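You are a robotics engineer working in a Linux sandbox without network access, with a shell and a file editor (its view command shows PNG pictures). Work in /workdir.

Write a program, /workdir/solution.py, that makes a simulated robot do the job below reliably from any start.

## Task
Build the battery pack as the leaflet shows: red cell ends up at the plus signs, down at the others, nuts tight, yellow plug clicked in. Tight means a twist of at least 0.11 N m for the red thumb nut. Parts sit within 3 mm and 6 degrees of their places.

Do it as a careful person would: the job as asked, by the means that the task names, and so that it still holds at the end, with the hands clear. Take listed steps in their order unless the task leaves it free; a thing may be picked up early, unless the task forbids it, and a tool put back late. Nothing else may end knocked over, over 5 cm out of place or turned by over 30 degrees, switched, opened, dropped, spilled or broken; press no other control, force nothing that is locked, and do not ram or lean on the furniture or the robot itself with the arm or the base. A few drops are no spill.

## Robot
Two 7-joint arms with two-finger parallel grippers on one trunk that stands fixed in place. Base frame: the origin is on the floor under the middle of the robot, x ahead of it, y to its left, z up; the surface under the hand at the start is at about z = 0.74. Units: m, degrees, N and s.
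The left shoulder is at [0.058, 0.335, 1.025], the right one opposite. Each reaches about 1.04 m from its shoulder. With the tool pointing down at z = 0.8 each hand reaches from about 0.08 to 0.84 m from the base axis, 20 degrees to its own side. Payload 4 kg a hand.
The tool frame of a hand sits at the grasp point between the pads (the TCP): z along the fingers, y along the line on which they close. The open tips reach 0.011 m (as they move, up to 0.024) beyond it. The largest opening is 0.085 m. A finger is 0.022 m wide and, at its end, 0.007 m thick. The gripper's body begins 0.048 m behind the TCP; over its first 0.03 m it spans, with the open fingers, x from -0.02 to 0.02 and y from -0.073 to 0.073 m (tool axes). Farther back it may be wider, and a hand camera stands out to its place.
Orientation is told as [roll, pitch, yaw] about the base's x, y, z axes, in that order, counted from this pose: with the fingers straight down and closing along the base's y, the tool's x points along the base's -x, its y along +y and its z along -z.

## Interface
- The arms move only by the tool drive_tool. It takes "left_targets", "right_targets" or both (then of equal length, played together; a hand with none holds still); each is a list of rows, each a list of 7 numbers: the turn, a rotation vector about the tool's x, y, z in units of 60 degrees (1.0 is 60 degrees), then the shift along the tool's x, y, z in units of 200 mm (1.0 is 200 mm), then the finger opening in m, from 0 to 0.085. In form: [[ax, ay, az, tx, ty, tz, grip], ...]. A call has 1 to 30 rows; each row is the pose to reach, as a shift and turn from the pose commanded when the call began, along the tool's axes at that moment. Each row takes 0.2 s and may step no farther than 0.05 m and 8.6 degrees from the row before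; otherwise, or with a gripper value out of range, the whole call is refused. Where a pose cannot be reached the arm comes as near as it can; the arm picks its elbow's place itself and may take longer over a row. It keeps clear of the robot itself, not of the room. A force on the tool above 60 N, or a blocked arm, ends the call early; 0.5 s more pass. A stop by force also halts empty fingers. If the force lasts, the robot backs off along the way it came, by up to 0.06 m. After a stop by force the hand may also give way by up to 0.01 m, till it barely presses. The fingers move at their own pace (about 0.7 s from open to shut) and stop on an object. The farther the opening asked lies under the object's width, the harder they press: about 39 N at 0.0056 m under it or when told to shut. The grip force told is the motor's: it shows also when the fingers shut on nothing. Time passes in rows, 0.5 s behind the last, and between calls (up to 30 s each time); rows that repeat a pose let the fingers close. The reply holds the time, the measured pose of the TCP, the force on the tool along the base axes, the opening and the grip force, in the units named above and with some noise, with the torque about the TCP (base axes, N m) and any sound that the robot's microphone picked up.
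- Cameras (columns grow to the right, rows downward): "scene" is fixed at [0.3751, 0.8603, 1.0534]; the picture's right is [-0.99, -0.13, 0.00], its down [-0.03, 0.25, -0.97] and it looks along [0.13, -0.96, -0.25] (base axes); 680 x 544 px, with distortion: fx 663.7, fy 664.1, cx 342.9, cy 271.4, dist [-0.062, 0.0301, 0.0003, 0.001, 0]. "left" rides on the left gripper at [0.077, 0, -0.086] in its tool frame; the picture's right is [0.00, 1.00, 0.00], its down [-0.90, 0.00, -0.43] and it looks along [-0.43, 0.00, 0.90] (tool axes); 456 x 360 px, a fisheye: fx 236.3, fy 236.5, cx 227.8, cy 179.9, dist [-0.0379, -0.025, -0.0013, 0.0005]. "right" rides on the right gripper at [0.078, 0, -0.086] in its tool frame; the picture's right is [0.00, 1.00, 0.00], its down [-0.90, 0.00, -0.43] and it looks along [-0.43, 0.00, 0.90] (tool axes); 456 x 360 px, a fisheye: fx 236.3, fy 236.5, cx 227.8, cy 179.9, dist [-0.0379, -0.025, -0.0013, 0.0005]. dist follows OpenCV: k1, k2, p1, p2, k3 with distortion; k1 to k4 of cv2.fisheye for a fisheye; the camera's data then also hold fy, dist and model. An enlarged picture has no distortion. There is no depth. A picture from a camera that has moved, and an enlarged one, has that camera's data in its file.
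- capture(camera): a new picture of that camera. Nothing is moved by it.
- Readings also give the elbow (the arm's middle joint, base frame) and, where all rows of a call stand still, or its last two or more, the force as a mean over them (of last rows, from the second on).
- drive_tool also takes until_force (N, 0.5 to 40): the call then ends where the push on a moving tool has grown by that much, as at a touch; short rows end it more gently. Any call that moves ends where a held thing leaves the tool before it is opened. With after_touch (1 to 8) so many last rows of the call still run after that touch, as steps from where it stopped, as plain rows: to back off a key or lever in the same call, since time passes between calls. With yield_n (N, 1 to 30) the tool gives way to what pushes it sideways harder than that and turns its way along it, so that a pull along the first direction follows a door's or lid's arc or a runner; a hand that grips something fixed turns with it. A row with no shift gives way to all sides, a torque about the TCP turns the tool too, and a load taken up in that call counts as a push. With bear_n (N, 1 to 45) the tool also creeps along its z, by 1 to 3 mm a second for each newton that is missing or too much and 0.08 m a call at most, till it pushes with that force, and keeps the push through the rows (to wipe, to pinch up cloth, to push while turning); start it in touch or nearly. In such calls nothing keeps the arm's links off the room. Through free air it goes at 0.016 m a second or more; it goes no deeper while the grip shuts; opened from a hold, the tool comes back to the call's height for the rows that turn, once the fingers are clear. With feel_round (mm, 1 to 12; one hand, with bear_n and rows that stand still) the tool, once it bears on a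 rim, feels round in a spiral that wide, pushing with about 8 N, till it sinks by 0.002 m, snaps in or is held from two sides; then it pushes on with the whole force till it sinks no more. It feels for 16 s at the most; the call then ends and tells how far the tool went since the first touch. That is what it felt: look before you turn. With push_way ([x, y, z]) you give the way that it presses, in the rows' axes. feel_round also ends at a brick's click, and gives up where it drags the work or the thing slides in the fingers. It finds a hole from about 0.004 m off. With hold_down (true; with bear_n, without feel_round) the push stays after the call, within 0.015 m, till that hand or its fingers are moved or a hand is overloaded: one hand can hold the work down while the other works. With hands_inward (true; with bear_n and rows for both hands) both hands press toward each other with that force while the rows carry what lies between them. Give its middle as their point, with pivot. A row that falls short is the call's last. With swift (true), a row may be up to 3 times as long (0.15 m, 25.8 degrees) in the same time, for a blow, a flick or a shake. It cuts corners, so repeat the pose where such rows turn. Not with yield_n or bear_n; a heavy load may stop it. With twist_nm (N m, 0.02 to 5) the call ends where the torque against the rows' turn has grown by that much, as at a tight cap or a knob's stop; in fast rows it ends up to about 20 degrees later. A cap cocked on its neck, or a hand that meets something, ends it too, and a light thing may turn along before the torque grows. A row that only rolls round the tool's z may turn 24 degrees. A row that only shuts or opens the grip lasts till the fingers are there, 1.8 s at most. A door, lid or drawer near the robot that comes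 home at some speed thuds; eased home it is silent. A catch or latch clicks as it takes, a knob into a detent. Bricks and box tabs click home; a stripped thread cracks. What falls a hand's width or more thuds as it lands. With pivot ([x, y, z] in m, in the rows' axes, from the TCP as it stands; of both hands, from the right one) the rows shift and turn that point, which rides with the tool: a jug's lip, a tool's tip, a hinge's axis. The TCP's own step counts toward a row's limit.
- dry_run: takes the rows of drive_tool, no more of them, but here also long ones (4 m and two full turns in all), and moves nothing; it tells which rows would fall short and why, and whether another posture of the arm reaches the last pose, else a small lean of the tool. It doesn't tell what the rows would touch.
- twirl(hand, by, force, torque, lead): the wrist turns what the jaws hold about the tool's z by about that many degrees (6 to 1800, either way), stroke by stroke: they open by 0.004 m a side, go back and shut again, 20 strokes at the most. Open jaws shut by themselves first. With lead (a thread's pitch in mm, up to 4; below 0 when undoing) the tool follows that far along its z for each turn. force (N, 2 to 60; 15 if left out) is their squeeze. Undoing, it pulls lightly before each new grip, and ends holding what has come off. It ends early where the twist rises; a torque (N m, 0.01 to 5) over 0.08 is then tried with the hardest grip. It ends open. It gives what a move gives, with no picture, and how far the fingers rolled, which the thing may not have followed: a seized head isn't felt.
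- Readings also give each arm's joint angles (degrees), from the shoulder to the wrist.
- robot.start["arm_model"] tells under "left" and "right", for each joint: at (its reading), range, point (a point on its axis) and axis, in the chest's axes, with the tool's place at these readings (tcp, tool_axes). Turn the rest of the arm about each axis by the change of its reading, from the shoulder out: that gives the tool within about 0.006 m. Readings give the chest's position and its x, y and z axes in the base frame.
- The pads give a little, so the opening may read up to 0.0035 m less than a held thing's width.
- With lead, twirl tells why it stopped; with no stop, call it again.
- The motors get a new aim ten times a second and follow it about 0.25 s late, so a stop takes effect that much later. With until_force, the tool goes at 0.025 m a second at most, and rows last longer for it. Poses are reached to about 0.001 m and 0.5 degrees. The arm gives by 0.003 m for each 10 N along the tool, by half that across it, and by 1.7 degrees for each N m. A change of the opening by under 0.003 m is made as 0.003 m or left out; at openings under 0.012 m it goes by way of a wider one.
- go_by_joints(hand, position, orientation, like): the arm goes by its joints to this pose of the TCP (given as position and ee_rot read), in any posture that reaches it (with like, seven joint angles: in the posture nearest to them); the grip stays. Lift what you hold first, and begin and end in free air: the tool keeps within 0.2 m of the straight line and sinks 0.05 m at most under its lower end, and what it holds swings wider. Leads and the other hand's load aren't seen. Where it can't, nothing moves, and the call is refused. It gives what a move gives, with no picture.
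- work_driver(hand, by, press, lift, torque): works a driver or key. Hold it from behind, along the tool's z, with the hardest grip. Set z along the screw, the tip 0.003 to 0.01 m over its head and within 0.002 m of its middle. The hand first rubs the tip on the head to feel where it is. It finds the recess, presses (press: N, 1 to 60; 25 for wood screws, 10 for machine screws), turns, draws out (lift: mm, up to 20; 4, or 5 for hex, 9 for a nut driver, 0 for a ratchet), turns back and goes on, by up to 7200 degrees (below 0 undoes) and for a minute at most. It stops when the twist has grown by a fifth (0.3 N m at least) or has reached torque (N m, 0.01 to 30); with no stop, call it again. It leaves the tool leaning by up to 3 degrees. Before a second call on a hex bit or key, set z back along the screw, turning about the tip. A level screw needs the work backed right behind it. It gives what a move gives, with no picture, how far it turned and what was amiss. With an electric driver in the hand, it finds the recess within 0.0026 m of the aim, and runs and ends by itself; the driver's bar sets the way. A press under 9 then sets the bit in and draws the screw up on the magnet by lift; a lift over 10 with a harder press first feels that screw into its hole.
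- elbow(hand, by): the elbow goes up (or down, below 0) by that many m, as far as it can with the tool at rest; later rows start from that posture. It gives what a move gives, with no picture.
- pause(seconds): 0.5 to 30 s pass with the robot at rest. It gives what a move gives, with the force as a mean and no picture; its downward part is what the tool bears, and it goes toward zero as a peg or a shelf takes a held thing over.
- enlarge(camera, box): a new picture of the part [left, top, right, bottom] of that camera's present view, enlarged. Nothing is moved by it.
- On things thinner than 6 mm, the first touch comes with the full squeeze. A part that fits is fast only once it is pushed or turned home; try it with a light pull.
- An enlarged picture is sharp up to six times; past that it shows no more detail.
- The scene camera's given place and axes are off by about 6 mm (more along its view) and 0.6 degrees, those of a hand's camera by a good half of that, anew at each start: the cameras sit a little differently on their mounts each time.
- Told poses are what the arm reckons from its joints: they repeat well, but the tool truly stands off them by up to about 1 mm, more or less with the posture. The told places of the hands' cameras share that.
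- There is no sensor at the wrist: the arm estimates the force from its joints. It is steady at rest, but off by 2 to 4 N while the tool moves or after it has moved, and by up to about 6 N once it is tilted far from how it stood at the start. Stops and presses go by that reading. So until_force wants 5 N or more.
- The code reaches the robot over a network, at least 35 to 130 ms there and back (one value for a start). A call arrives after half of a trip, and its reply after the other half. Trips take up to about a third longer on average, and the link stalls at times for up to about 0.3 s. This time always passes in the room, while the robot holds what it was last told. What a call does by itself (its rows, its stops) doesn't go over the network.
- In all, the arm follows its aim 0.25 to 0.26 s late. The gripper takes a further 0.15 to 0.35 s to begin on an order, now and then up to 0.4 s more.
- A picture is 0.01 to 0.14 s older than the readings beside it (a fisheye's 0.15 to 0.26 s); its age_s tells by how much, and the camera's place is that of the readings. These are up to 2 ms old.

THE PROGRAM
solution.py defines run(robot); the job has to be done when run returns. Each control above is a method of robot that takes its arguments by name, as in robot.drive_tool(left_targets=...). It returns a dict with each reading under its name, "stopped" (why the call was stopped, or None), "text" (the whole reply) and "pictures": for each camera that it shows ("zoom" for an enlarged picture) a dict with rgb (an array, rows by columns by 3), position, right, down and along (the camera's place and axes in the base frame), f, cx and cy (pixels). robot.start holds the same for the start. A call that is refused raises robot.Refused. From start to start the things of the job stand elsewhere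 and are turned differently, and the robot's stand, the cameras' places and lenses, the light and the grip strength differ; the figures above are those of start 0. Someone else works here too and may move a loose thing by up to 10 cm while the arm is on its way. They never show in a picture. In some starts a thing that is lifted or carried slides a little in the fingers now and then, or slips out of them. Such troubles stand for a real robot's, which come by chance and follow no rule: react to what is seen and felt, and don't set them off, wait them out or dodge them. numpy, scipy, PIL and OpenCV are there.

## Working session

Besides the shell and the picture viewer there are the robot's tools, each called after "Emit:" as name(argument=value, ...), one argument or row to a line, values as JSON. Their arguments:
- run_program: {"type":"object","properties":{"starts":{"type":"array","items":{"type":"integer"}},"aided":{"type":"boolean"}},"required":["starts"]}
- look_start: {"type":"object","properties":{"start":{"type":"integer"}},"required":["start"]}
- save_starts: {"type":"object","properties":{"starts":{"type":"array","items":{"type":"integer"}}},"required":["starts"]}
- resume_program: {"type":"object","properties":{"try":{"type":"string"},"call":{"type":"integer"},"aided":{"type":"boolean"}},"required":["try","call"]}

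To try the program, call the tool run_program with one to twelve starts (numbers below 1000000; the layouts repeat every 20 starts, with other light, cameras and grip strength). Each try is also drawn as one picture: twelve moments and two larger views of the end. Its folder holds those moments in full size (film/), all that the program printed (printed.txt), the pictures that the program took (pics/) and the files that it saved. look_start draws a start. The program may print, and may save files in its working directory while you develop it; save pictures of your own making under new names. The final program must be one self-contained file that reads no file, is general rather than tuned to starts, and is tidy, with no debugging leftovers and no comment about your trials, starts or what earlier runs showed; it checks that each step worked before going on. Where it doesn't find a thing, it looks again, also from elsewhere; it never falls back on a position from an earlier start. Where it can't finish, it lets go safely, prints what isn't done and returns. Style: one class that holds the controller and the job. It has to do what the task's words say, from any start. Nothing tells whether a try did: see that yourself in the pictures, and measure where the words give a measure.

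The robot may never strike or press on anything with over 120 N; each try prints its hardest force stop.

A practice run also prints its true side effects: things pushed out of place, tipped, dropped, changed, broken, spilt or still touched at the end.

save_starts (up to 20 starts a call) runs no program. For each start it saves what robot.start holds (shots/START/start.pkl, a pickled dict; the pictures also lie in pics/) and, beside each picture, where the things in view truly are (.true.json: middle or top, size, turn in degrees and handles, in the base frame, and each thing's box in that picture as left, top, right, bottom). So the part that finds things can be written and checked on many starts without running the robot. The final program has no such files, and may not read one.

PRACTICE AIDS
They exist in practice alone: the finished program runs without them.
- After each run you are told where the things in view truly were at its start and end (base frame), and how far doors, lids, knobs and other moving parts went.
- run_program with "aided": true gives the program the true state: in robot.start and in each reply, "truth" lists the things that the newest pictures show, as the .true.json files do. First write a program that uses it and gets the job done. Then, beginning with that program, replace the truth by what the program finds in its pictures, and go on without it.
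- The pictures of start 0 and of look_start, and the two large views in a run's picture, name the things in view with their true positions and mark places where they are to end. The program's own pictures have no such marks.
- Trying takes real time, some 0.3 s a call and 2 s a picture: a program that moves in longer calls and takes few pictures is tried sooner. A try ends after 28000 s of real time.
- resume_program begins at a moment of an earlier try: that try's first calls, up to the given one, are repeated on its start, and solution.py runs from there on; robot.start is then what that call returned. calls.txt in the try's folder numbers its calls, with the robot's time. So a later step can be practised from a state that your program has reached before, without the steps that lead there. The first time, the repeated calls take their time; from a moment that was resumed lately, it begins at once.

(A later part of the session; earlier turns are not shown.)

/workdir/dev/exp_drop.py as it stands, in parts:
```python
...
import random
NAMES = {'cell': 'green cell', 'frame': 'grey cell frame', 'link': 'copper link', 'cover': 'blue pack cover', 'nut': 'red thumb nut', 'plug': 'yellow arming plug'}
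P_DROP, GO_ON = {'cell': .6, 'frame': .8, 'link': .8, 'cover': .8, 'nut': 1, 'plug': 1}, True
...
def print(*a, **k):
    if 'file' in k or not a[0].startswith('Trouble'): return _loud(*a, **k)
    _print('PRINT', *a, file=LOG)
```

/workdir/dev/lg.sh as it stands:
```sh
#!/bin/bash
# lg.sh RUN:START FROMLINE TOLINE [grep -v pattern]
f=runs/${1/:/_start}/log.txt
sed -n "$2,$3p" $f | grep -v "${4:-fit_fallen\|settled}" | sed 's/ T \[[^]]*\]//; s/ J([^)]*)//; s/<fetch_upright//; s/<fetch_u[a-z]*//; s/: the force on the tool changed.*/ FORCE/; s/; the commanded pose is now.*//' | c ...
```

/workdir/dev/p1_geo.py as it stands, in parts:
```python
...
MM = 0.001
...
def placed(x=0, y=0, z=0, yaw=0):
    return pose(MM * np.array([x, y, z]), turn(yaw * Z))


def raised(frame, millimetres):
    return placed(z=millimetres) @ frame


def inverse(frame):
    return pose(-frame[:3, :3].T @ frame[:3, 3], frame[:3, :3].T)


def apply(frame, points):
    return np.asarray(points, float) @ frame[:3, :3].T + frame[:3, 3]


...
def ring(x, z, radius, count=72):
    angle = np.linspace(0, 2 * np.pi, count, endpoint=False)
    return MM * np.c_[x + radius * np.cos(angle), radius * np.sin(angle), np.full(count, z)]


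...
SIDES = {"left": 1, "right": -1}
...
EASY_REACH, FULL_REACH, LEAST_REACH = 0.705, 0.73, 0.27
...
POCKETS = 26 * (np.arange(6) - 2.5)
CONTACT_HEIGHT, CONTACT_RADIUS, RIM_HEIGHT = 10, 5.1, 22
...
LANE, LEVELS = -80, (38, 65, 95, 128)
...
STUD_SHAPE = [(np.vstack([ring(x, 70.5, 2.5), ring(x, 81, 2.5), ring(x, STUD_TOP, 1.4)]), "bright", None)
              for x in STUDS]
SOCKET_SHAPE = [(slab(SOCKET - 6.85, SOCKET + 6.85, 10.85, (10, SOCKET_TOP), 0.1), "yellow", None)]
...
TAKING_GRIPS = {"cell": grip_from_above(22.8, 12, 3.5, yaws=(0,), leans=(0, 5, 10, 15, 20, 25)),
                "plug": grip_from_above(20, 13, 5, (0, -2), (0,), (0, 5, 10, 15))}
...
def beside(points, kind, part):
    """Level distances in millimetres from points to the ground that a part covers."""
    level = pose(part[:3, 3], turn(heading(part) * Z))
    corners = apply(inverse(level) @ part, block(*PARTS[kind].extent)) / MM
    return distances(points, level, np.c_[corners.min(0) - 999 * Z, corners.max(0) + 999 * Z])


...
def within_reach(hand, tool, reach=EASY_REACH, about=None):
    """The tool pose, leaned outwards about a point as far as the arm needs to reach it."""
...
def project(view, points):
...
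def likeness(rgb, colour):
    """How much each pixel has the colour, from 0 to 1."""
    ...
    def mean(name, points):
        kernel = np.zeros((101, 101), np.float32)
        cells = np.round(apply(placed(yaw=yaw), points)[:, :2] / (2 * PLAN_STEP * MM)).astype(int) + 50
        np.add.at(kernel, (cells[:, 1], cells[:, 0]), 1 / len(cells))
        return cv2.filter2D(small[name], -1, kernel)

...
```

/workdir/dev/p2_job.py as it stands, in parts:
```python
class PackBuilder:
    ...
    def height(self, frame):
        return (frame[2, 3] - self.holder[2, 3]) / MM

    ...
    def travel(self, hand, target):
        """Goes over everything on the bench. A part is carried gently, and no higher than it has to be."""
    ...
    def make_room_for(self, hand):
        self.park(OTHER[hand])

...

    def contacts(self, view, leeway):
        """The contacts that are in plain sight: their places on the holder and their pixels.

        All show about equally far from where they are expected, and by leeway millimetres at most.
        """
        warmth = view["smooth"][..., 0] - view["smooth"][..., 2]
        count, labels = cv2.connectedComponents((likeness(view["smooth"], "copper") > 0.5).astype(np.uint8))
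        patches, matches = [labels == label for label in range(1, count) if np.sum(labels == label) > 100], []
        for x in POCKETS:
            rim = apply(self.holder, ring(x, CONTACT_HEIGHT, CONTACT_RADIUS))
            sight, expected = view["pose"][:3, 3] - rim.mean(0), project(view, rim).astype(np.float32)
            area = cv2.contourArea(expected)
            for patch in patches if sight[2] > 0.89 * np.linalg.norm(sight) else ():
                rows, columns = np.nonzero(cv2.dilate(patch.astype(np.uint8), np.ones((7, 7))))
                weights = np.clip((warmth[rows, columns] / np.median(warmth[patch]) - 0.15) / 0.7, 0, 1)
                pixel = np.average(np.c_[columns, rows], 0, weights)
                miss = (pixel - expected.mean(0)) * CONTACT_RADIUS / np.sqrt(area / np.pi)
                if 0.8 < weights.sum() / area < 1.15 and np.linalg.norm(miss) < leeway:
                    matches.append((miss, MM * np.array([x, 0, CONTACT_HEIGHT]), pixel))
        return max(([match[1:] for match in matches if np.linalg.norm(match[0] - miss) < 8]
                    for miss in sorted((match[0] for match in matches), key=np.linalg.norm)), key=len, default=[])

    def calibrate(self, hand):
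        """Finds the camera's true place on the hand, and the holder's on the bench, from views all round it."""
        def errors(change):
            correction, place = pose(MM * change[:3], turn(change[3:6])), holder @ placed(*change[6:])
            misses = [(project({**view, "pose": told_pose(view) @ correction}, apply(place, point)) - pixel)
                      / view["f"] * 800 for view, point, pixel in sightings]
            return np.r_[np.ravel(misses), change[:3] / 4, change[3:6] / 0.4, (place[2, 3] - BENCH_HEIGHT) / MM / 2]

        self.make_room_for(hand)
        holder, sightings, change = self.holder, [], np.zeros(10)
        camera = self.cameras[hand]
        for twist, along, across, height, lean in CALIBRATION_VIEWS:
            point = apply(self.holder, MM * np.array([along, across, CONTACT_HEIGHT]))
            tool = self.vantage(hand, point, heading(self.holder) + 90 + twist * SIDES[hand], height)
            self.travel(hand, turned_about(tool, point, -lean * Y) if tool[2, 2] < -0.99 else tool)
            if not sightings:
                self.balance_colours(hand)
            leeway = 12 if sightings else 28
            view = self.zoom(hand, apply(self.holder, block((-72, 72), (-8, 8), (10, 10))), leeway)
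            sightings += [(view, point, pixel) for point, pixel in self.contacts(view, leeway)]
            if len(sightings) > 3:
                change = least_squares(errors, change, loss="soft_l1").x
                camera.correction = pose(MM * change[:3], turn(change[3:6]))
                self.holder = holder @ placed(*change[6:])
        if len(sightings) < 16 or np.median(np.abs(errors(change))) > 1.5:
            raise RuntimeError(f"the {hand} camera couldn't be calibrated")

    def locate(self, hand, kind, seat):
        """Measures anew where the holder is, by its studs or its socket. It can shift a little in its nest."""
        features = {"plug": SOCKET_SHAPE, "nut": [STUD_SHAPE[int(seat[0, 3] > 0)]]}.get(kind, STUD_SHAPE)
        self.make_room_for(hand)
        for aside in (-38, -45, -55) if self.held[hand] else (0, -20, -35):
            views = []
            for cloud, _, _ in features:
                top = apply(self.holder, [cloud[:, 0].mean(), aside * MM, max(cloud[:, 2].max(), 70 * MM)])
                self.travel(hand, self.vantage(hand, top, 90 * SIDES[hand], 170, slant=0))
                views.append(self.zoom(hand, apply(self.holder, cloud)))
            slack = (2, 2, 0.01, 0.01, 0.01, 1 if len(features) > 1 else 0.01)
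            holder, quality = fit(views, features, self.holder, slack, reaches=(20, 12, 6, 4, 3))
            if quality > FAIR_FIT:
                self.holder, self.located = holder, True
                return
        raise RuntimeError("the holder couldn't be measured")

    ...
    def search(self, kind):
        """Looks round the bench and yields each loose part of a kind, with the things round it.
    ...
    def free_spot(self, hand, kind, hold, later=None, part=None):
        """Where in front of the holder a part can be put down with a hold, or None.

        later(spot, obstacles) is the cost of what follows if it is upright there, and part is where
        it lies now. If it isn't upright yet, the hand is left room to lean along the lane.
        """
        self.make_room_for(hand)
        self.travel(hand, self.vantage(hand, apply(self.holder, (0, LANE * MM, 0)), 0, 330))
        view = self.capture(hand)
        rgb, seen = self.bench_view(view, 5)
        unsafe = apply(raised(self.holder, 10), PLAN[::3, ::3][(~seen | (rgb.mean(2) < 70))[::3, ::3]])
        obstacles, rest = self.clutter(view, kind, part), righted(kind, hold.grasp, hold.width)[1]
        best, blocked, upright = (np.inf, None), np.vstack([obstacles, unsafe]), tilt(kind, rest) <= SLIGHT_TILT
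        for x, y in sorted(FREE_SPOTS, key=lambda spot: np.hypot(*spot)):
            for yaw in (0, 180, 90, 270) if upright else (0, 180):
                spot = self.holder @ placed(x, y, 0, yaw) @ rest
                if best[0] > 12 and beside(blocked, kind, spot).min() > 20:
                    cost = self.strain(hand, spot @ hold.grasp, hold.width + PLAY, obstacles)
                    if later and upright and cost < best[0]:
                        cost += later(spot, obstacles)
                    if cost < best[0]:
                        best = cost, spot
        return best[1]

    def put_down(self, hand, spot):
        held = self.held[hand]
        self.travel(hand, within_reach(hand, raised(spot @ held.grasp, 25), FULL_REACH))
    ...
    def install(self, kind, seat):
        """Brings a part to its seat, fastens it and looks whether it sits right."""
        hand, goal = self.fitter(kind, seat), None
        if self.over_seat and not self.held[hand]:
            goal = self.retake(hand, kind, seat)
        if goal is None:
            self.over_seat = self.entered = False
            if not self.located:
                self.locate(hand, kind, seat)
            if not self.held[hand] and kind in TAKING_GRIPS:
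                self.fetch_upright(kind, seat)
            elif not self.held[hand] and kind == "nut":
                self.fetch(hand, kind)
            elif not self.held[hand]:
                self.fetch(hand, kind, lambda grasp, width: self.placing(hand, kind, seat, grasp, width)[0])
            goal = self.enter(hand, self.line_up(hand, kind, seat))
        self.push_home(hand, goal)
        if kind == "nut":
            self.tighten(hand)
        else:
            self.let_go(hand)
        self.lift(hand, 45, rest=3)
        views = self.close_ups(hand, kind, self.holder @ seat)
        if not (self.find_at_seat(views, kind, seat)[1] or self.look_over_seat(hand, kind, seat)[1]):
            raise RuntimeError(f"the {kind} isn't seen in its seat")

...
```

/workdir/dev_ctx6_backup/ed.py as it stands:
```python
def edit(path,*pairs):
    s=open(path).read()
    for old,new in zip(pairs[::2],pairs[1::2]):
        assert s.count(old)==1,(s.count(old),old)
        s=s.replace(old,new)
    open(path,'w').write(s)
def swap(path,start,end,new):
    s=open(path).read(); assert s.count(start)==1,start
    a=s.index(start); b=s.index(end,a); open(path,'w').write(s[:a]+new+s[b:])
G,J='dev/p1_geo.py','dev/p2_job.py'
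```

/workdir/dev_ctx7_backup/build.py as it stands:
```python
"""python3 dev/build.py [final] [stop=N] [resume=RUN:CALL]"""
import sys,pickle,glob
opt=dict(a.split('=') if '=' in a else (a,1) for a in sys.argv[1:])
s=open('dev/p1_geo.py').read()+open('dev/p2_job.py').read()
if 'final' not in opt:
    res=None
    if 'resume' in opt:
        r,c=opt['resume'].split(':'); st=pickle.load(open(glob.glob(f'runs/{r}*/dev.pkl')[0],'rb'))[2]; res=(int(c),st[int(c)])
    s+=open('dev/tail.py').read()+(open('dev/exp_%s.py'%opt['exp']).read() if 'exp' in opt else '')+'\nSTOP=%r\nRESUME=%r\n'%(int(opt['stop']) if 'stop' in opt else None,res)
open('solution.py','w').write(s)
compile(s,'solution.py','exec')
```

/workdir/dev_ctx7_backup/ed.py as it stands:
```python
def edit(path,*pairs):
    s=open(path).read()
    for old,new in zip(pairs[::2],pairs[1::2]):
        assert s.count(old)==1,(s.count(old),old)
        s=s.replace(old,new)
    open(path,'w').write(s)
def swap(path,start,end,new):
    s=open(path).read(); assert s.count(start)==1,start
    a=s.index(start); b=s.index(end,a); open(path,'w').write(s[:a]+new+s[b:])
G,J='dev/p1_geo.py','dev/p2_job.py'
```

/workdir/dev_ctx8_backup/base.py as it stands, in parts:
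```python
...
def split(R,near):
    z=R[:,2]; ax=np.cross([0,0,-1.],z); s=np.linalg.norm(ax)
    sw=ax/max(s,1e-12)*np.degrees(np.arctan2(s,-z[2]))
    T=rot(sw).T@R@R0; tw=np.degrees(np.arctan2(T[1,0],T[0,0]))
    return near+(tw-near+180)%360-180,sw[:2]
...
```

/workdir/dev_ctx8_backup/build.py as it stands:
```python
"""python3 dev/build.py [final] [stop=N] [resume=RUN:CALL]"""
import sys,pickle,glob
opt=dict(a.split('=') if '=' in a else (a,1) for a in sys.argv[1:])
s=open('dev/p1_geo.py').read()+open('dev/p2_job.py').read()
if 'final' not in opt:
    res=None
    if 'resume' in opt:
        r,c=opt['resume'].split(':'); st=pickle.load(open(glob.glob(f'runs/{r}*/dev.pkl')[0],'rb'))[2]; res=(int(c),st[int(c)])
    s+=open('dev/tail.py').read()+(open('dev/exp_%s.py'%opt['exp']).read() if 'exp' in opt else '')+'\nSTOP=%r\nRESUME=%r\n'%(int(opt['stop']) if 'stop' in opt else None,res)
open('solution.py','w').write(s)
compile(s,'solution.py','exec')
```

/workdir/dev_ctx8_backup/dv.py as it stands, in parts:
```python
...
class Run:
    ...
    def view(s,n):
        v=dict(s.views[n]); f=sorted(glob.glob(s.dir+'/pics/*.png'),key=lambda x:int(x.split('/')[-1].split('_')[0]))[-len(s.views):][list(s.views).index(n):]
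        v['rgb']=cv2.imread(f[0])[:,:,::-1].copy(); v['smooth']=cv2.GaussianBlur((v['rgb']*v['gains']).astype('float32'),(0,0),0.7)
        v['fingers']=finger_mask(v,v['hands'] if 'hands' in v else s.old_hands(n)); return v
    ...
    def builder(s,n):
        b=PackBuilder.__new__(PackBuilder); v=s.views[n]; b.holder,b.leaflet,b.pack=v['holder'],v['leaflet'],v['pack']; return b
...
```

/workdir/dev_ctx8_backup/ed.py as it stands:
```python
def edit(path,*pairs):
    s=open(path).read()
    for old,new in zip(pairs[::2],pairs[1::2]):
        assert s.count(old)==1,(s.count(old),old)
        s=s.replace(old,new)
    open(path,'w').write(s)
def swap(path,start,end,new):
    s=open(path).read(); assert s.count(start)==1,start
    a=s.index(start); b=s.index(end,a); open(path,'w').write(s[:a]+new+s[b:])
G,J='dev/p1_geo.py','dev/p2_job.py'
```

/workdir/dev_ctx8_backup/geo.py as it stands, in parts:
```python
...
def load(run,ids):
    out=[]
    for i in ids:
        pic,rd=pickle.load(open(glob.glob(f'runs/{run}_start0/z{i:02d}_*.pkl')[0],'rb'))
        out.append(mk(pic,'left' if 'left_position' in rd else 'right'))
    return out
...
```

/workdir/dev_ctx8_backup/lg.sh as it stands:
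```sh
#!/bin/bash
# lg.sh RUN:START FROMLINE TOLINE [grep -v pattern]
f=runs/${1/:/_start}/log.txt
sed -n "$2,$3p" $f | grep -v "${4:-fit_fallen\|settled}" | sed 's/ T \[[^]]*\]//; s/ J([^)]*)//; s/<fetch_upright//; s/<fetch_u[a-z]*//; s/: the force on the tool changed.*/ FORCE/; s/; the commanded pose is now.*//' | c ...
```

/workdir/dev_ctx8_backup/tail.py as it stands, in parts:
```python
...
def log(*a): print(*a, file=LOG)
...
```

View /workdir/dev/m.png

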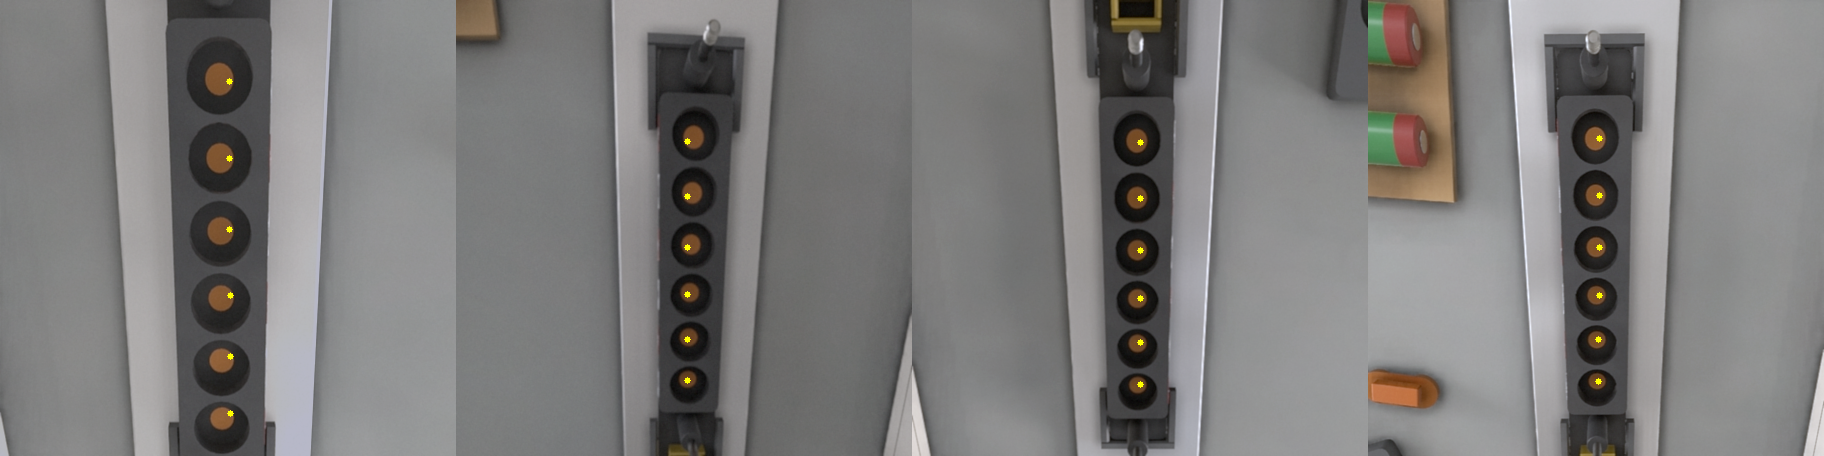

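```bash
cd /workdir && export OMP_NUM_THREADS=1; python3 - <<'E'
import sys; sys.path.insert(0,'dev')
from ed import *
swap(J,'    def contacts(self, view, leeway):','    def calibrate(self, hand):','''    def contacts(self, view, leeway):
        """The contacts that are in plain sight: their places on the holder and their pixels.

        All show about equally far from where they are expected, and by leeway millimetres at most.
        Those that are partly hidden help to tell which is which.
        """
        warmth, patches, matches = view["smooth"][..., 0] - view["smooth"][..., 2], [], []
        count, labels = cv2.connectedComponents((likeness(view["smooth"], "copper") > 0.5).astype(np.uint8))
        for patch in (labels == label for label in range(1, count) if np.sum(labels == label) > 100):
            rows, columns = np.nonzero(cv2.dilate(patch.astype(np.uint8), np.ones((7, 7))))
            weights = np.clip((warmth[rows, columns] / np.median(warmth[patch]) - 0.15) / 0.7, 0, 1)
            patches.append((np.average(np.c_[columns, rows], 0, weights), weights.sum()))
        for x, (pixel, size) in product(POCKETS, patches):
            rim = ring(x, CONTACT_HEIGHT, CONTACT_RADIUS)
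            sight = (inverse(self.holder) @ view["pose"])[:3, 3] - rim.mean(0)
            expected = project(view, apply(self.holder, rim)).astype(np.float32)
            area = cv2.contourArea(expected)
            miss = (pixel - expected.mean(0)) * CONTACT_RADIUS / np.sqrt(area / np.pi)
            if size < 3 * area and np.linalg.norm(miss) < leeway:
                plain = 0.8 < size / area < 1.15 and sight[2] > 0.89 * np.linalg.norm(sight)
                matches.append(SimpleNamespace(miss=miss, place=rim.mean(0), pixel=pixel, plain=plain))
        groups = ([match for match in matches if np.linalg.norm(match.miss - miss) < 8]
                  for miss in sorted((match.miss for match in matches), key=np.linalg.norm))
        return [(match.place, match.pixel) for match in max(groups, key=len, default=[]) if match.plain]

''')
edit(J,'leeway = 12 if sightings else 28','leeway = 12 if change.any() else 28',
'''        self.holder = holder

    def steps''','''        self.holder = holder
        self.locate("right", STUD_SHAPE)

    def steps''',
'''    def locate(self, hand, kind, seat):
''','''    def locate(self, hand, features):
''',
'''        features = {"plug": SOCKET_SHAPE, "nut": [STUD_SHAPE[int(seat[0, 3] > 0)]]}.get(kind, STUD_SHAPE)
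''','',
'''                self.locate(hand, kind, seat)
''','''                own_features = {"plug": SOCKET_SHAPE, "nut": [STUD_SHAPE[int(seat[0, 3] > 0)]]}
                self.locate(hand, own_features.get(kind, STUD_SHAPE))
''')
E
cat > dev/t_cal2.py <<'E'
# replay the first calibration view with the holder guess displaced; check the matched contacts are the true ones
import sys,re; sys.path.insert(0,'dev')
from dv import *
rng=np.random.default_rng(0); bad=0; cnt=[]; tot=0
for d in sorted(glob.glob('runs/01[489]_*')+glob.glob('runs/02*')):
    run=d[5:8]+':'+d[14:]; r=Run(run)
    if not r.states: continue
    for hand in SIDES:
        if run in('020:709','020:718') and hand=='left': continue
        ns=[n for n,v in r.views.items() if v.get('hand')==hand and v.get('model')!='fisheye']
        caps=[n for n,v in r.views.items() if v.get('hand')==hand and v.get('model')=='fisheye' and n<ns[5]]
        n=min(k for k in ns if k>max(caps)); v=r.view(n); b=r.builder(n); H=b.holder
        ref=b.contacts(v,28); cnt.append(len(ref))
        P=MM*np.c_[POCKETS,np.zeros(6),np.full(6,10)]; e=project(v,apply(H,P)); ax=(e[-1]-e[0])/130
        al=lambda c:np.mean([(px-project(v,apply(H,p)))@ax/(ax@ax) for p,px in c]) if c else 0
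        if abs(al(ref))>12: print('ALIAS',run,hand,al(ref))
        for k in range(4):
            b.holder=H@placed(rng.uniform(-15,15),rng.uniform(-5,5)); c=b.contacts(v,28); tot+=1
            if abs(al(c))>12: bad+=1; print('alias',run,hand,al(c))
print(np.bincount(cnt),bad,tot)
E
python3 dev/t_cal2.py; for s in 708 702 713 717; do echo == $s; grep -nE "DROP|FAILED|TRUE" runs/020_start$s/log.txt | cut -c1-100 | sed 's/yellow arming//; s/grey cell//; s/blue pack//'; done
```

```text
alias 018:505 right 19.67236094656969
[ 0  3  0  2  4 11 72] 1 368
== 708
44:   TRUE  frame [  94. -161.    7.] yaw -10 tilt 0 [0.74, 0.754]
99:DROP frame right [-0.00 -105.00 96.50 | -0.0 -0.0 -180.0]
102:   TRUE  frame [   8. -104.   18.] yaw -2 tilt 90 [0.74, 0.776]
665:FAILED frame
681:   TRUE  cover [365. -96.   7.] yaw -36 tilt 0 [0.74, 0.754]
683:DROP cover right [279.26 -105.04 51.92 | -0.1 0.1 152.2]
686:   TRUE  cover [ 302. -101.    7.] yaw -35 tilt 0 [0.74, 0.754]
704:DROP cover right [172.75 -104.93 63.13 | -0.1 -0.2 159.8]
707:   TRUE  cover [ 171. -140.    7.] yaw -46 tilt 180 [0.74, 0.754]
756:   TRUE  cover [320.   9.  14.] yaw 0 tilt 176 [0.74, 0.768]
990:FAILED cover
1009:DROP plug left [-64.15 -77.87 57.86 | -2.3 -31.4 8.2]
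1114:DROP plug right [32.72 -80.49 59.74 | -0.5 -57.8 0.8]
1336:FAILED plug
== 702
59:DROP frame right [26.63 -106.90 73.11 | -0.0 -0.0 1.3]
62:   TRUE  frame [  43. -109.    7.] yaw 4 tilt 0 [0.74, 0.754]
86:DROP frame right [-0.00 -105.00 96.50 | -0.0 -0.0 0.0]
89:   TRUE  frame [   5. -106.    7.] yaw 0 tilt 0 [0.74, 0.754]
113:DROP frame right [-0.00 -105.00 96.50 | 0.0 -0.0 -0.0]
116:   TRUE  frame [  1. -99.   7.] yaw 3 tilt 0 [0.74, 0.754]
175:DROP cover right [20.23 -105.00 92.63 | -0.0 -0.0 179.4]
178:   TRUE  cover [  36. -104.    7.] yaw -1 tilt 0 [0.74, 0.754]
198:DROP cover right [0.01 -23.21 96.52 | 0.0 0.1 180.0]
201:   TRUE  cover [  3. -65.   7.] yaw -1 tilt 180 [0.74, 0.754]
727:FAILED cover
760:DROP plug right [116.11 -54.63 47.88 | -127.4 0.6 -127.0]
763:   TRUE  plug [107. -43.  12.] yaw 90 tilt 81 [0.742, 0.761]
812:DROP plug left [110.47 -49.42 72.82 | 9.0 -5.8 115.4]
815:   TRUE  plug [109. -50.  13.] yaw 213 tilt 76 [0.738, 0.769]
939:   TRUE  plug [109. -50.  13.] yaw 213 tilt 75 [0.738, 0.769]
1301:FAILED plug
== 713
58:DROP frame right [-0.04 -67.05 96.43 | 0.0 -0.0 0.0]
61:   TRUE  frame [ -1. -59.   7.] yaw 0 tilt 0 [0.74, 0.754]
95:DROP frame right [-0.13 -79.88 95.14 | -0.1 -0.1 0.3]
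98:   TRUE  frame [ -2. -78.  18.] yaw -3 tilt 90 [0.74, 0.776]
874:FAILED frame
891:DROP cover right [21.51 -105.00 92.01 | -0.0 0.0 -179.8]
894:   TRUE  cover [  18. -157.    7.] yaw -12 tilt 180 [0.74, 0.754]
975:DROP cover left [99.55 -107.22 128.31 | -1.6 127.5 20.5]
978:   TRUE  cover [150. -78.   7.] yaw 24 tilt 0 [0.74, 0.754]
1009:   TRUE  cover [-0.  0. 51.] yaw 1 tilt 0 [0.784, 0.798]
1290:   TRUE  cover [  79. -131.    9.] yaw -2 tilt 2 [0.74, 0.757]
1292:   TRUE  cover [  79. -132.    7.] yaw -3 tilt 0 [0.74, 0.754]
1375:   TRUE  cover [ 1. -0. 51.] yaw 0 tilt 0 [0.784, 0.798]
1397:FAILED cover
1432:DROP plug right [116.02 -54.69 47.95 | -0.5 -90.1 0.0]
1435:   TRUE  plug [116. -49.  14.] yaw 162 tilt 73 [0.738, 0.769]
1970:   TRUE  plug [116. -42.  17.] yaw 163 tilt 64 [0.738, 0.776]
2349:FAILED plug
== 717
55:DROP frame right [130.05 -104.98 75.93 | 0.0 -0.0 2.0]
58:   TRUE  frame [146. -99.   7.] yaw 172 tilt 0 [0.74, 0.754]
84:DROP frame right [72.90 -105.02 67.35 | 0.1 0.1 176.2]
87:   TRUE  frame [ 57. -93.  14.] yaw 171 tilt 25 [0.74, 0.768]
529:FAILED frame
546:DROP cover right [331.75 50.08 38.04 | -0.0 0.0 91.8]
549:   TRUE  cover [331.  72.   7.] yaw 272 tilt 0 [0.74, 0.754]
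567:DROP cover right [330.89 -61.10 38.13 | -0.1 0.1 92.1]
570:   TRUE  cover [332. -27.   7.] yaw -87 tilt 0 [0.74, 0.754]
600:   TRUE  cover [ 0.  1. 51.] yaw 0 tilt 0 [0.784, 0.798]
864:   TRUE  cover [ -0. -11.  55.] yaw 0 tilt 10 [0.785, 0.805]
929:FAILED cover
949:DROP plug left [-166.69 -77.87 44.07 | 0.1 0.1 -12.1]
952:   TRUE  plug [-184.  -79.   25.] yaw 176 tilt 39 [0.746, 0.785]
1032:DROP plug right [-125.87 -67.55 50.79 | -33.4 13.0 -121.9]
1035:   TRUE  plug [-86. -94.  10.] yaw -19 tilt 90 [0.74, 0.76]
1122:   TRUE  plug [ -57. -105.   10.] yaw 52 tilt 90 [0.74, 0.76]
1167:   TRUE  plug [ -53. -103.   10.] yaw 62 tilt 90 [0.74, 0.76]
1173:   TRUE  plug [ -89. -126.    6.] yaw 88 tilt 90 [0.74, 0.752]
1232:DROP plug right [115.99 -54.84 47.60 | -0.4 -89.9 0.2]
1235:   TRUE  plug [106. -54.  10.] yaw -50 tilt 90 [0.74, 0.76]
1324:   TRUE  plug [107. -53.  10.] yaw -53 tilt 90 [0.74, 0.76]
1326:FAILED plug
```

```bash
cd /workdir && python3 - <<'E'
import glob,re
runs=0
for d in sorted(glob.glob('runs/01[489]_*')+glob.glob('runs/02*')):
    L=open(d+'/log.txt').read().split('\n'); runs+=1
    for i,l in enumerate(L):
        if l.startswith('PRINT') and ('slipped' in l or 'held thing' in l) and not any(x.startswith('DROP') for x in L[i-8:i]):
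            j=max(k for k in range(i) if 'take_hold' in L[k]); k=max(k for k in range(i) if re.match(r'\d+ t',L[k]) and ' 0 [' not in L[k])
            a,b=L[j].split(),L[k].split()
            pos=lambda s:re.search(r'\[(.*?)\]',s)[1].split()
            print(d[5:8],d[14:],l.split()[3],b[2][:22],b[3],'dt',int(b[1][1:])-int(a[1][1:]),'dz %.0f'%(float(pos(L[k])[2])-float(pos(L[j])[2])))
print(runs)
E
```

```text
014 300 plug travel<locate r dt 110 dz 98
014 301 cell travel<fetch_upright l dt 3 dz 30
014 301 cell travel<fetch_upright l dt 2 dz 39
014 306 cell travel<fetch_upright l dt 7 dz 36
014 306 cell travel<fetch_upright l dt 12 dz 37
014 306 link travel<line_up r dt 5 dz 74
014 318 frame travel<line_up r dt 3 dz 53
018 509 cell travel<fetch_upright l dt 3 dz 30
018 509 cell travel<fetch_upright l dt 3 dz 32
018 509 cell travel<fetch_upright l dt 7 dz 38
018 511 cell travel<fetch_upright l dt 3 dz 28
018 517 cell travel<fetch_upright l dt 11 dz 30
018 517 link travel<line_up r dt 3 dz 37
018 517 nut travel<put_down<relay< l dt 2 dz 39
019 601 cell lift<pick<fetch<fetch_ l dt 1 dz 25
019 612 cell travel<fetch_upright l dt 8 dz 36
019 612 cell travel<fetch_upright l dt 6 dz 28
019 612 link travel<line_up r dt 4 dz 58
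019 614 right set_fingers<take_hold< r dt -1 dz 0
019 614 right set_fingers<take_hold< r dt -1 dz -0
019 615 cell lift<pick<fetch<fetch_ l dt 2 dz 25
019 615 cell lift<pick<fetch<fetch_ l dt 1 dz 25
020 708 plug travel<put_down<relay< l dt 4 dz 37
020 717 left set_fingers<take_hold< l dt 0 dz -234
48
```

```bash
cd /workdir && dev/lg.sh 020:708 1114 1165 | cut -c1-200 | head -30
```

```text
DROP plug right [32.72 -80.49 59.74 | -0.5 -57.8 0.8]
563 t1047 travel<line_up r 5 [ 458.8 -146.2  821.8] [-0.2, 24.7, -93.9] F [0.1, 0.5, 2.2] o25.5 
564 t1049 travel<line_up r 6 [ 458.8 -146.   821.8] [-0.7, 24.4, -94.1] F [-0.5, -0.7, 2.5] o0.0 
PRINT Trouble: the plug slipped out of the right hand.
566 t1053 travel<park<search<fetch r 13 [ 379.6 -430.4 1000.6] [0.2, 0.1, -119.8] F [1.2, -0.1, 2.2] o0.0 
567 t1056 travel<search<fetch l 13 [ 510.    52.6 1022.1] [-0.1, -0.1, 90.0] F [0.5, 0.7, 2.3] o25.5 
   spot plug 568 ['[454.75 -91.10 745.57 | 0.0 0.0 7.5]', '[392.12 95.53 745.57 | 0.0 0.0 -13.5]', '[397.92 109.42 745.57 | 0.0 0.0 -8.1]', '[407.00 152.17 745.57 | 0.0 0.0 -8.8]', '[413.50 182.99 745
569 t1059 travel<look<examine<search<fetch<f l 10 [ 445.5 -114.8  868.2] [0.1, 0.0, 70.0] F [1.4, 0.8, 1.7] o85.3 
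   spot plug 570 ['[461.90 -86.36 745.57 | 0.0 0.0 54.5]']
572 t1061 travel<look<examine<search<fetch<f l 7 [476.7 -44.3 868.8] [0.1, 0.0, 70.0] F [1.7, -0.7, 2.3] o85.3 
575 t1073 travel<free_spot<relay<fetch<fetch l 14 [490.1 -69.7 982.4] [0.0, -0.3, -0.1] F [0.8, -0.6, 1.1] o85.3 
PICK plug [460.67 -89.85 751.57 | 94.7 -48.4 94.7] left cost 37.7 [23.75 0.00 -17.78 | -0.0 145.0 0.0]
577 t1080 travel<pick<relay<fetch l 30 [449.5 -75.4 824.9] [-0.1, 54.9, 125.7] F [0.7, 0.4, 0.7] o30.3 
   fit pick plug [578] x7 q 0.68 [461.19 -89.81 751.57 | 93.6 -52.6 97.1] d [-0.00 -0.44 0.27 | -0.6 0.0 4.0]
579 t1083 close_on<pick<relay<fetch l 6 [449.8 -76.6 794.7] [-7.0, 54.9, 119.4] F [1.3, 1.5, 1.9] o30.3 
580 t1084 settle<close_on<pick<relay<fetch<f l 2 [450.  -76.5 795.2] [-7.0, 54.9, 119.4] F [1.3, 1.5, 1.9] o30.3 
581 t1085 close_on<pick<relay<fetch l 5 [449.4 -76.3 776.3] [-7.0, 54.9, 119.4] F [0.9, 0.6, 2.5] o30.3 
582 t1087 set_fingers<take_hold<close_on<pic l 1 [449.4 -76.1 776.3] [-7.0, 55.1, 119.4] F [0.6, 1.4, 4.4] o21.1 
583 t1088 lift<pick<relay<fetch l 4 [449.4 -75.8 801.2] [-7.0, 54.9, 119.4] F [0.5, 0.1, 2.2] o21.1 
584 t1095 travel<put_down<relay<fetch<fetch_ l 30 [431.3 -42.7 806.7] [0.0, -32.0, -94.0] F [0.7, 0.7, 1.3] o21.1 ['the left upper arm leant on something, up to 22 N', 'stops so far: 1', 'stopped in r
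PRINT Trouble: the left arm was stopped in row 30 (left hand): the arm was blocked (upper arm on something outside)
585 t1096 travel l 30 [436.2 -46.  810.2] [-0.2, -26.9, -93.0] F [1.1, 1.1, 1.3] o21.1 ['left hand out of reach, approached as far as the arm can: row 2 (row 2: joint 6, 7 at its end (1 is at the shou
PRINT Trouble: the left arm is at its limit.
586 t1103 travel<park l 30 [ 417.6  426.3 1000.8] [-0.2, -0.3, 120.3] F [0.5, -0.8, 1.7] o20.4 ['stops so far: 1']
587 t1105 travel<park l 5 [381.1 430.5 999.7] [0.3, 0.2, 119.7] F [0.7, 0.1, 1.2] o20.4 ['stops so far: 1']
588 t1110 unwind<recover l 0 [ 379.9  430.  1000.1] [0.1, 0.2, 119.9] F [-0.2, 0.1, 0.4] o20.4 ['stops so far: 1']
```

```bash
cd /workdir && sed -n 1114,1165p runs/020_start708/log.txt | grep "^57[5-9]\|^58" | sed 's/ F .* J/ J/' | cut -c1-140; cat > dev/t_elbow.py <<'E'
import glob,re,pickle,numpy as np
from scipy.spatial.transform import Rotation as R
S=pickle.load(open('shots/0/start.pkl','rb')); M=S['arm_model']
def joints(m): return m['joints'] if 'joints' in m else [v for k,v in m.items() if isinstance(v,dict)]
def elbow(hand,q):
    J=joints(M[hand]); p=np.array(S[hand+'_elbow'])-S['chest position']
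    for j,a in list(zip(J,q))[:3][::-1]:
        p=R.from_rotvec(np.radians(a-j['at'])*np.array(j['axis'])).apply(p-j['point'])+j['point']
    return p+S['chest position']
if __name__=='__main__':
  print([j['range'] for j in joints(M['left'])])
  import sys
  for d in sorted(sum((glob.glob('runs/'+p) for p in sys.argv[1:]),[])):
    lo=[]
    for l in open(d+'/log.txt'):
        m=re.match(r'(\d+) t\d+ (\S+) (\w) .*J\((.*?)\)',l)
        if m: lo.append((round(elbow('left' if m[3]=='l' else 'right',list(map(float,m[4].split())))[2],2),m[1],m[2][:20],m[3]))
    if lo and min(lo)[0]<1.05: print(d[5:8],d[14:],min(lo),sum(x[0]<1.0 for x in lo))
E
python3 dev/t_elbow.py '01[89]*' '02*'
```

```text
575 t1073 travel<free_spot<relay<fetch<fetch l 14 [490.1 -69.7 982.4] [0.0, -0.3, -0.1] J(18 64 -88 57 67 103 104) 
577 t1080 travel<pick<relay<fetch<fetch_upri l 30 [449.5 -75.4 824.9] [-0.1, 54.9, 125.7] J(-6 88 -80 130 151 69 -86) 
579 t1083 close_on<pick<relay<fetch<fetch_up l 6 [449.8 -76.6 794.7] [-7.0, 54.9, 119.4] J(-4 91 -75 130 157 72 -85) 
580 t1084 settle<close_on<pick<relay<fetch<f l 2 [450.  -76.5 795.2] [-7.0, 54.9, 119.4] J(-4 91 -76 130 157 72 -85) 
581 t1085 close_on<pick<relay<fetch<fetch_up l 5 [449.4 -76.3 776.3] [-7.0, 54.9, 119.4] J(-5 94 -73 130 160 72 -85) 
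582 t1087 set_fingers<take_hold<close_on<pic l 1 [449.4 -76.1 776.3] [-7.0, 55.1, 119.4] J(-5 94 -73 130 160 72 -85) 
583 t1088 lift<pick<relay<fetch<fetch_uprigh l 4 [449.4 -75.8 801.2] [-7.0, 54.9, 119.4] J(-4 90 -76 130 156 72 -85) 
584 t1095 travel<put_down<relay<fetch<fetch_ l 30 [431.3 -42.7 806.7] [0.0, -32.0, -94.0] J(4 119 -138 107 111 108 -175) ['the left upper ar
585 t1096 travel<fetch_upright l 30 [436.2 -46.  810.2] [-0.2, -26.9, -93.0] J(12 118 -144 104 115 117 -175) ['left hand out of reach, appro
586 t1103 travel<park l 30 [ 417.6  426.3 1000.8] [-0.2, -0.3, 120.3] J(-64 55 -106 101 53 97 16) ['stops so far: 1']
587 t1105 travel<park l 5 [381.1 430.5 999.7] [0.3, 0.2, 119.7] J(-70 55 -110 106 50 96 15) ['stops so far: 1']
588 t1110 unwind<recover l 0 [ 379.9  430.  1000.1] [0.1, 0.2, 119.9] J(-40 8 -25 107 4 65 74) ['stops so far: 1']
[]
```

```bash
cd /workdir && python3 - <<'E'
import pickle
S=pickle.load(open('shots/0/start.pkl','rb')); print(str(S['arm_model']['left'])[:1100])
E
```

```text
{'at': [-21.26, 31.05, -37.16, 82.68, 19.06, 72.63, 162.35], 'range': [[-175.0, 175.0], [-126.0, 126.0], [-175.0, 175.0], [2.0, 145.0], [-175.0, 175.0], [-117.0, 117.0], [-175.0, 175.0]], 'point': [[0.06, 0.33, -0.1284], [0.0581, 0.335, 0.0], [0.1569, 0.3803, 0.1802], [0.2568, 0.4137, 0.3624], [0.4451, 0.3476, 0.3022], [0.5414, 0.3168, 0.2706], [0.5414, 0.3167, 0.1031]], 'axis': [[0.0, 0.0, -1.0], [-0.3627, 0.9319, 0.0], [0.4807, 0.1871, 0.8567], [0.1933, 0.9304, -0.3116], [0.9096, -0.2889, -0.2985], [0.3028, 0.9531, 0.0001], [0.0, 0.0001, -1.0]], 'slides': [False, False, False, False, False, False, False], 'tcp': [0.5414, 0.3167, -0.0389], 'tool_axes': [[-1.0, -0.0004, 0.0], [-0.0004, 1.0, 0.0001], [0.0, 0.0001, -1.0]]}
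```

```bash
cd /workdir && python3 - <<'E'
s=open('dev/t_elbow.py').read().replace("return m['joints'] if 'joints' in m else [v for k,v in m.items() if isinstance(v,dict)]","return [dict(at=a,range=r,point=np.array(p),axis=x) for a,r,p,x in zip(m['at'],m['range'],m['point'],m['axis'])]")
open('dev/t_elbow.py','w').write(s)
E
python3 dev/t_elbow.py '01[89]*' '02*'; grep -h -o "the [a-z]* [a-z ]* leant[^']*" runs/01[489]*/log.txt runs/02*/log.txt | sort | uniq -c
```

```text
[[-175.0, 175.0], [-126.0, 126.0], [-175.0, 175.0], [2.0, 145.0], [-175.0, 175.0], [-117.0, 117.0], [-175.0, 175.0]]
018 517 (np.float64(0.99), '583', 'close_on<pick<relay<', 'l') 2
018 518 (np.float64(0.9), '597', 'close_on<pick<relay<', 'l') 6
019 601 (np.float64(0.99), '753', 'put_down<relay<fetch', 'l') 2
019 604 (np.float64(0.99), '878', 'close_on<pick<relay<', 'l') 2
019 609 (np.float64(0.92), '649', 'put_down<relay<fetch', 'l') 5
019 612 (np.float64(0.99), '724', 'put_down<relay<fetch', 'l') 2
019 615 (np.float64(0.92), '753', 'travel<park', 'r') 1
019 616 (np.float64(0.99), '1324', 'close_on<pick<relay<', 'l') 3
020 708 (np.float64(0.82), '584', 'travel<put_down<rela', 'l') 8
020 717 (np.float64(1.02), '690', 'close_on<pick<relay<', 'l') 0
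      1 the left upper arm leant on something, up to 22 N
      1 the left upper arm leant on something, up to 29 N
```

```bash
cd /workdir && export OMP_NUM_THREADS=1; python3 - <<'E'
import sys; sys.path.insert(0,'dev')
from ed import *
edit(J,'''                if best[0] > 12 and beside(blocked, kind, spot).min() > 20:
''','''                if beside(blocked, kind, spot).min() > 20:
''','''                        best = cost, spot
        return best[1]
''','''                        best = cost, spot
            if best[0] < 12:
                break
        return best[1]
''',
'''        self.make_room_for(hand)
        self.travel(hand, within_reach(hand, in_lane @ held.grasp, FULL_REACH))
''','''        self.make_room_for(hand)
        if kind not in TAKING_GRIPS:
            carried = raised(in_lane, LEVELS[0] - self.height(in_lane))
            self.travel(hand, within_reach(hand, carried @ held.grasp, FULL_REACH))
        self.travel(hand, within_reach(hand, in_lane @ held.grasp, FULL_REACH))
''')
E
python3 dev/fake.py 2 0.02 2>&1 | tail -1; python3 dev/build.py
```

```text
seed 1 calls 649 rows 4051 x 0.477 cpu 20
```

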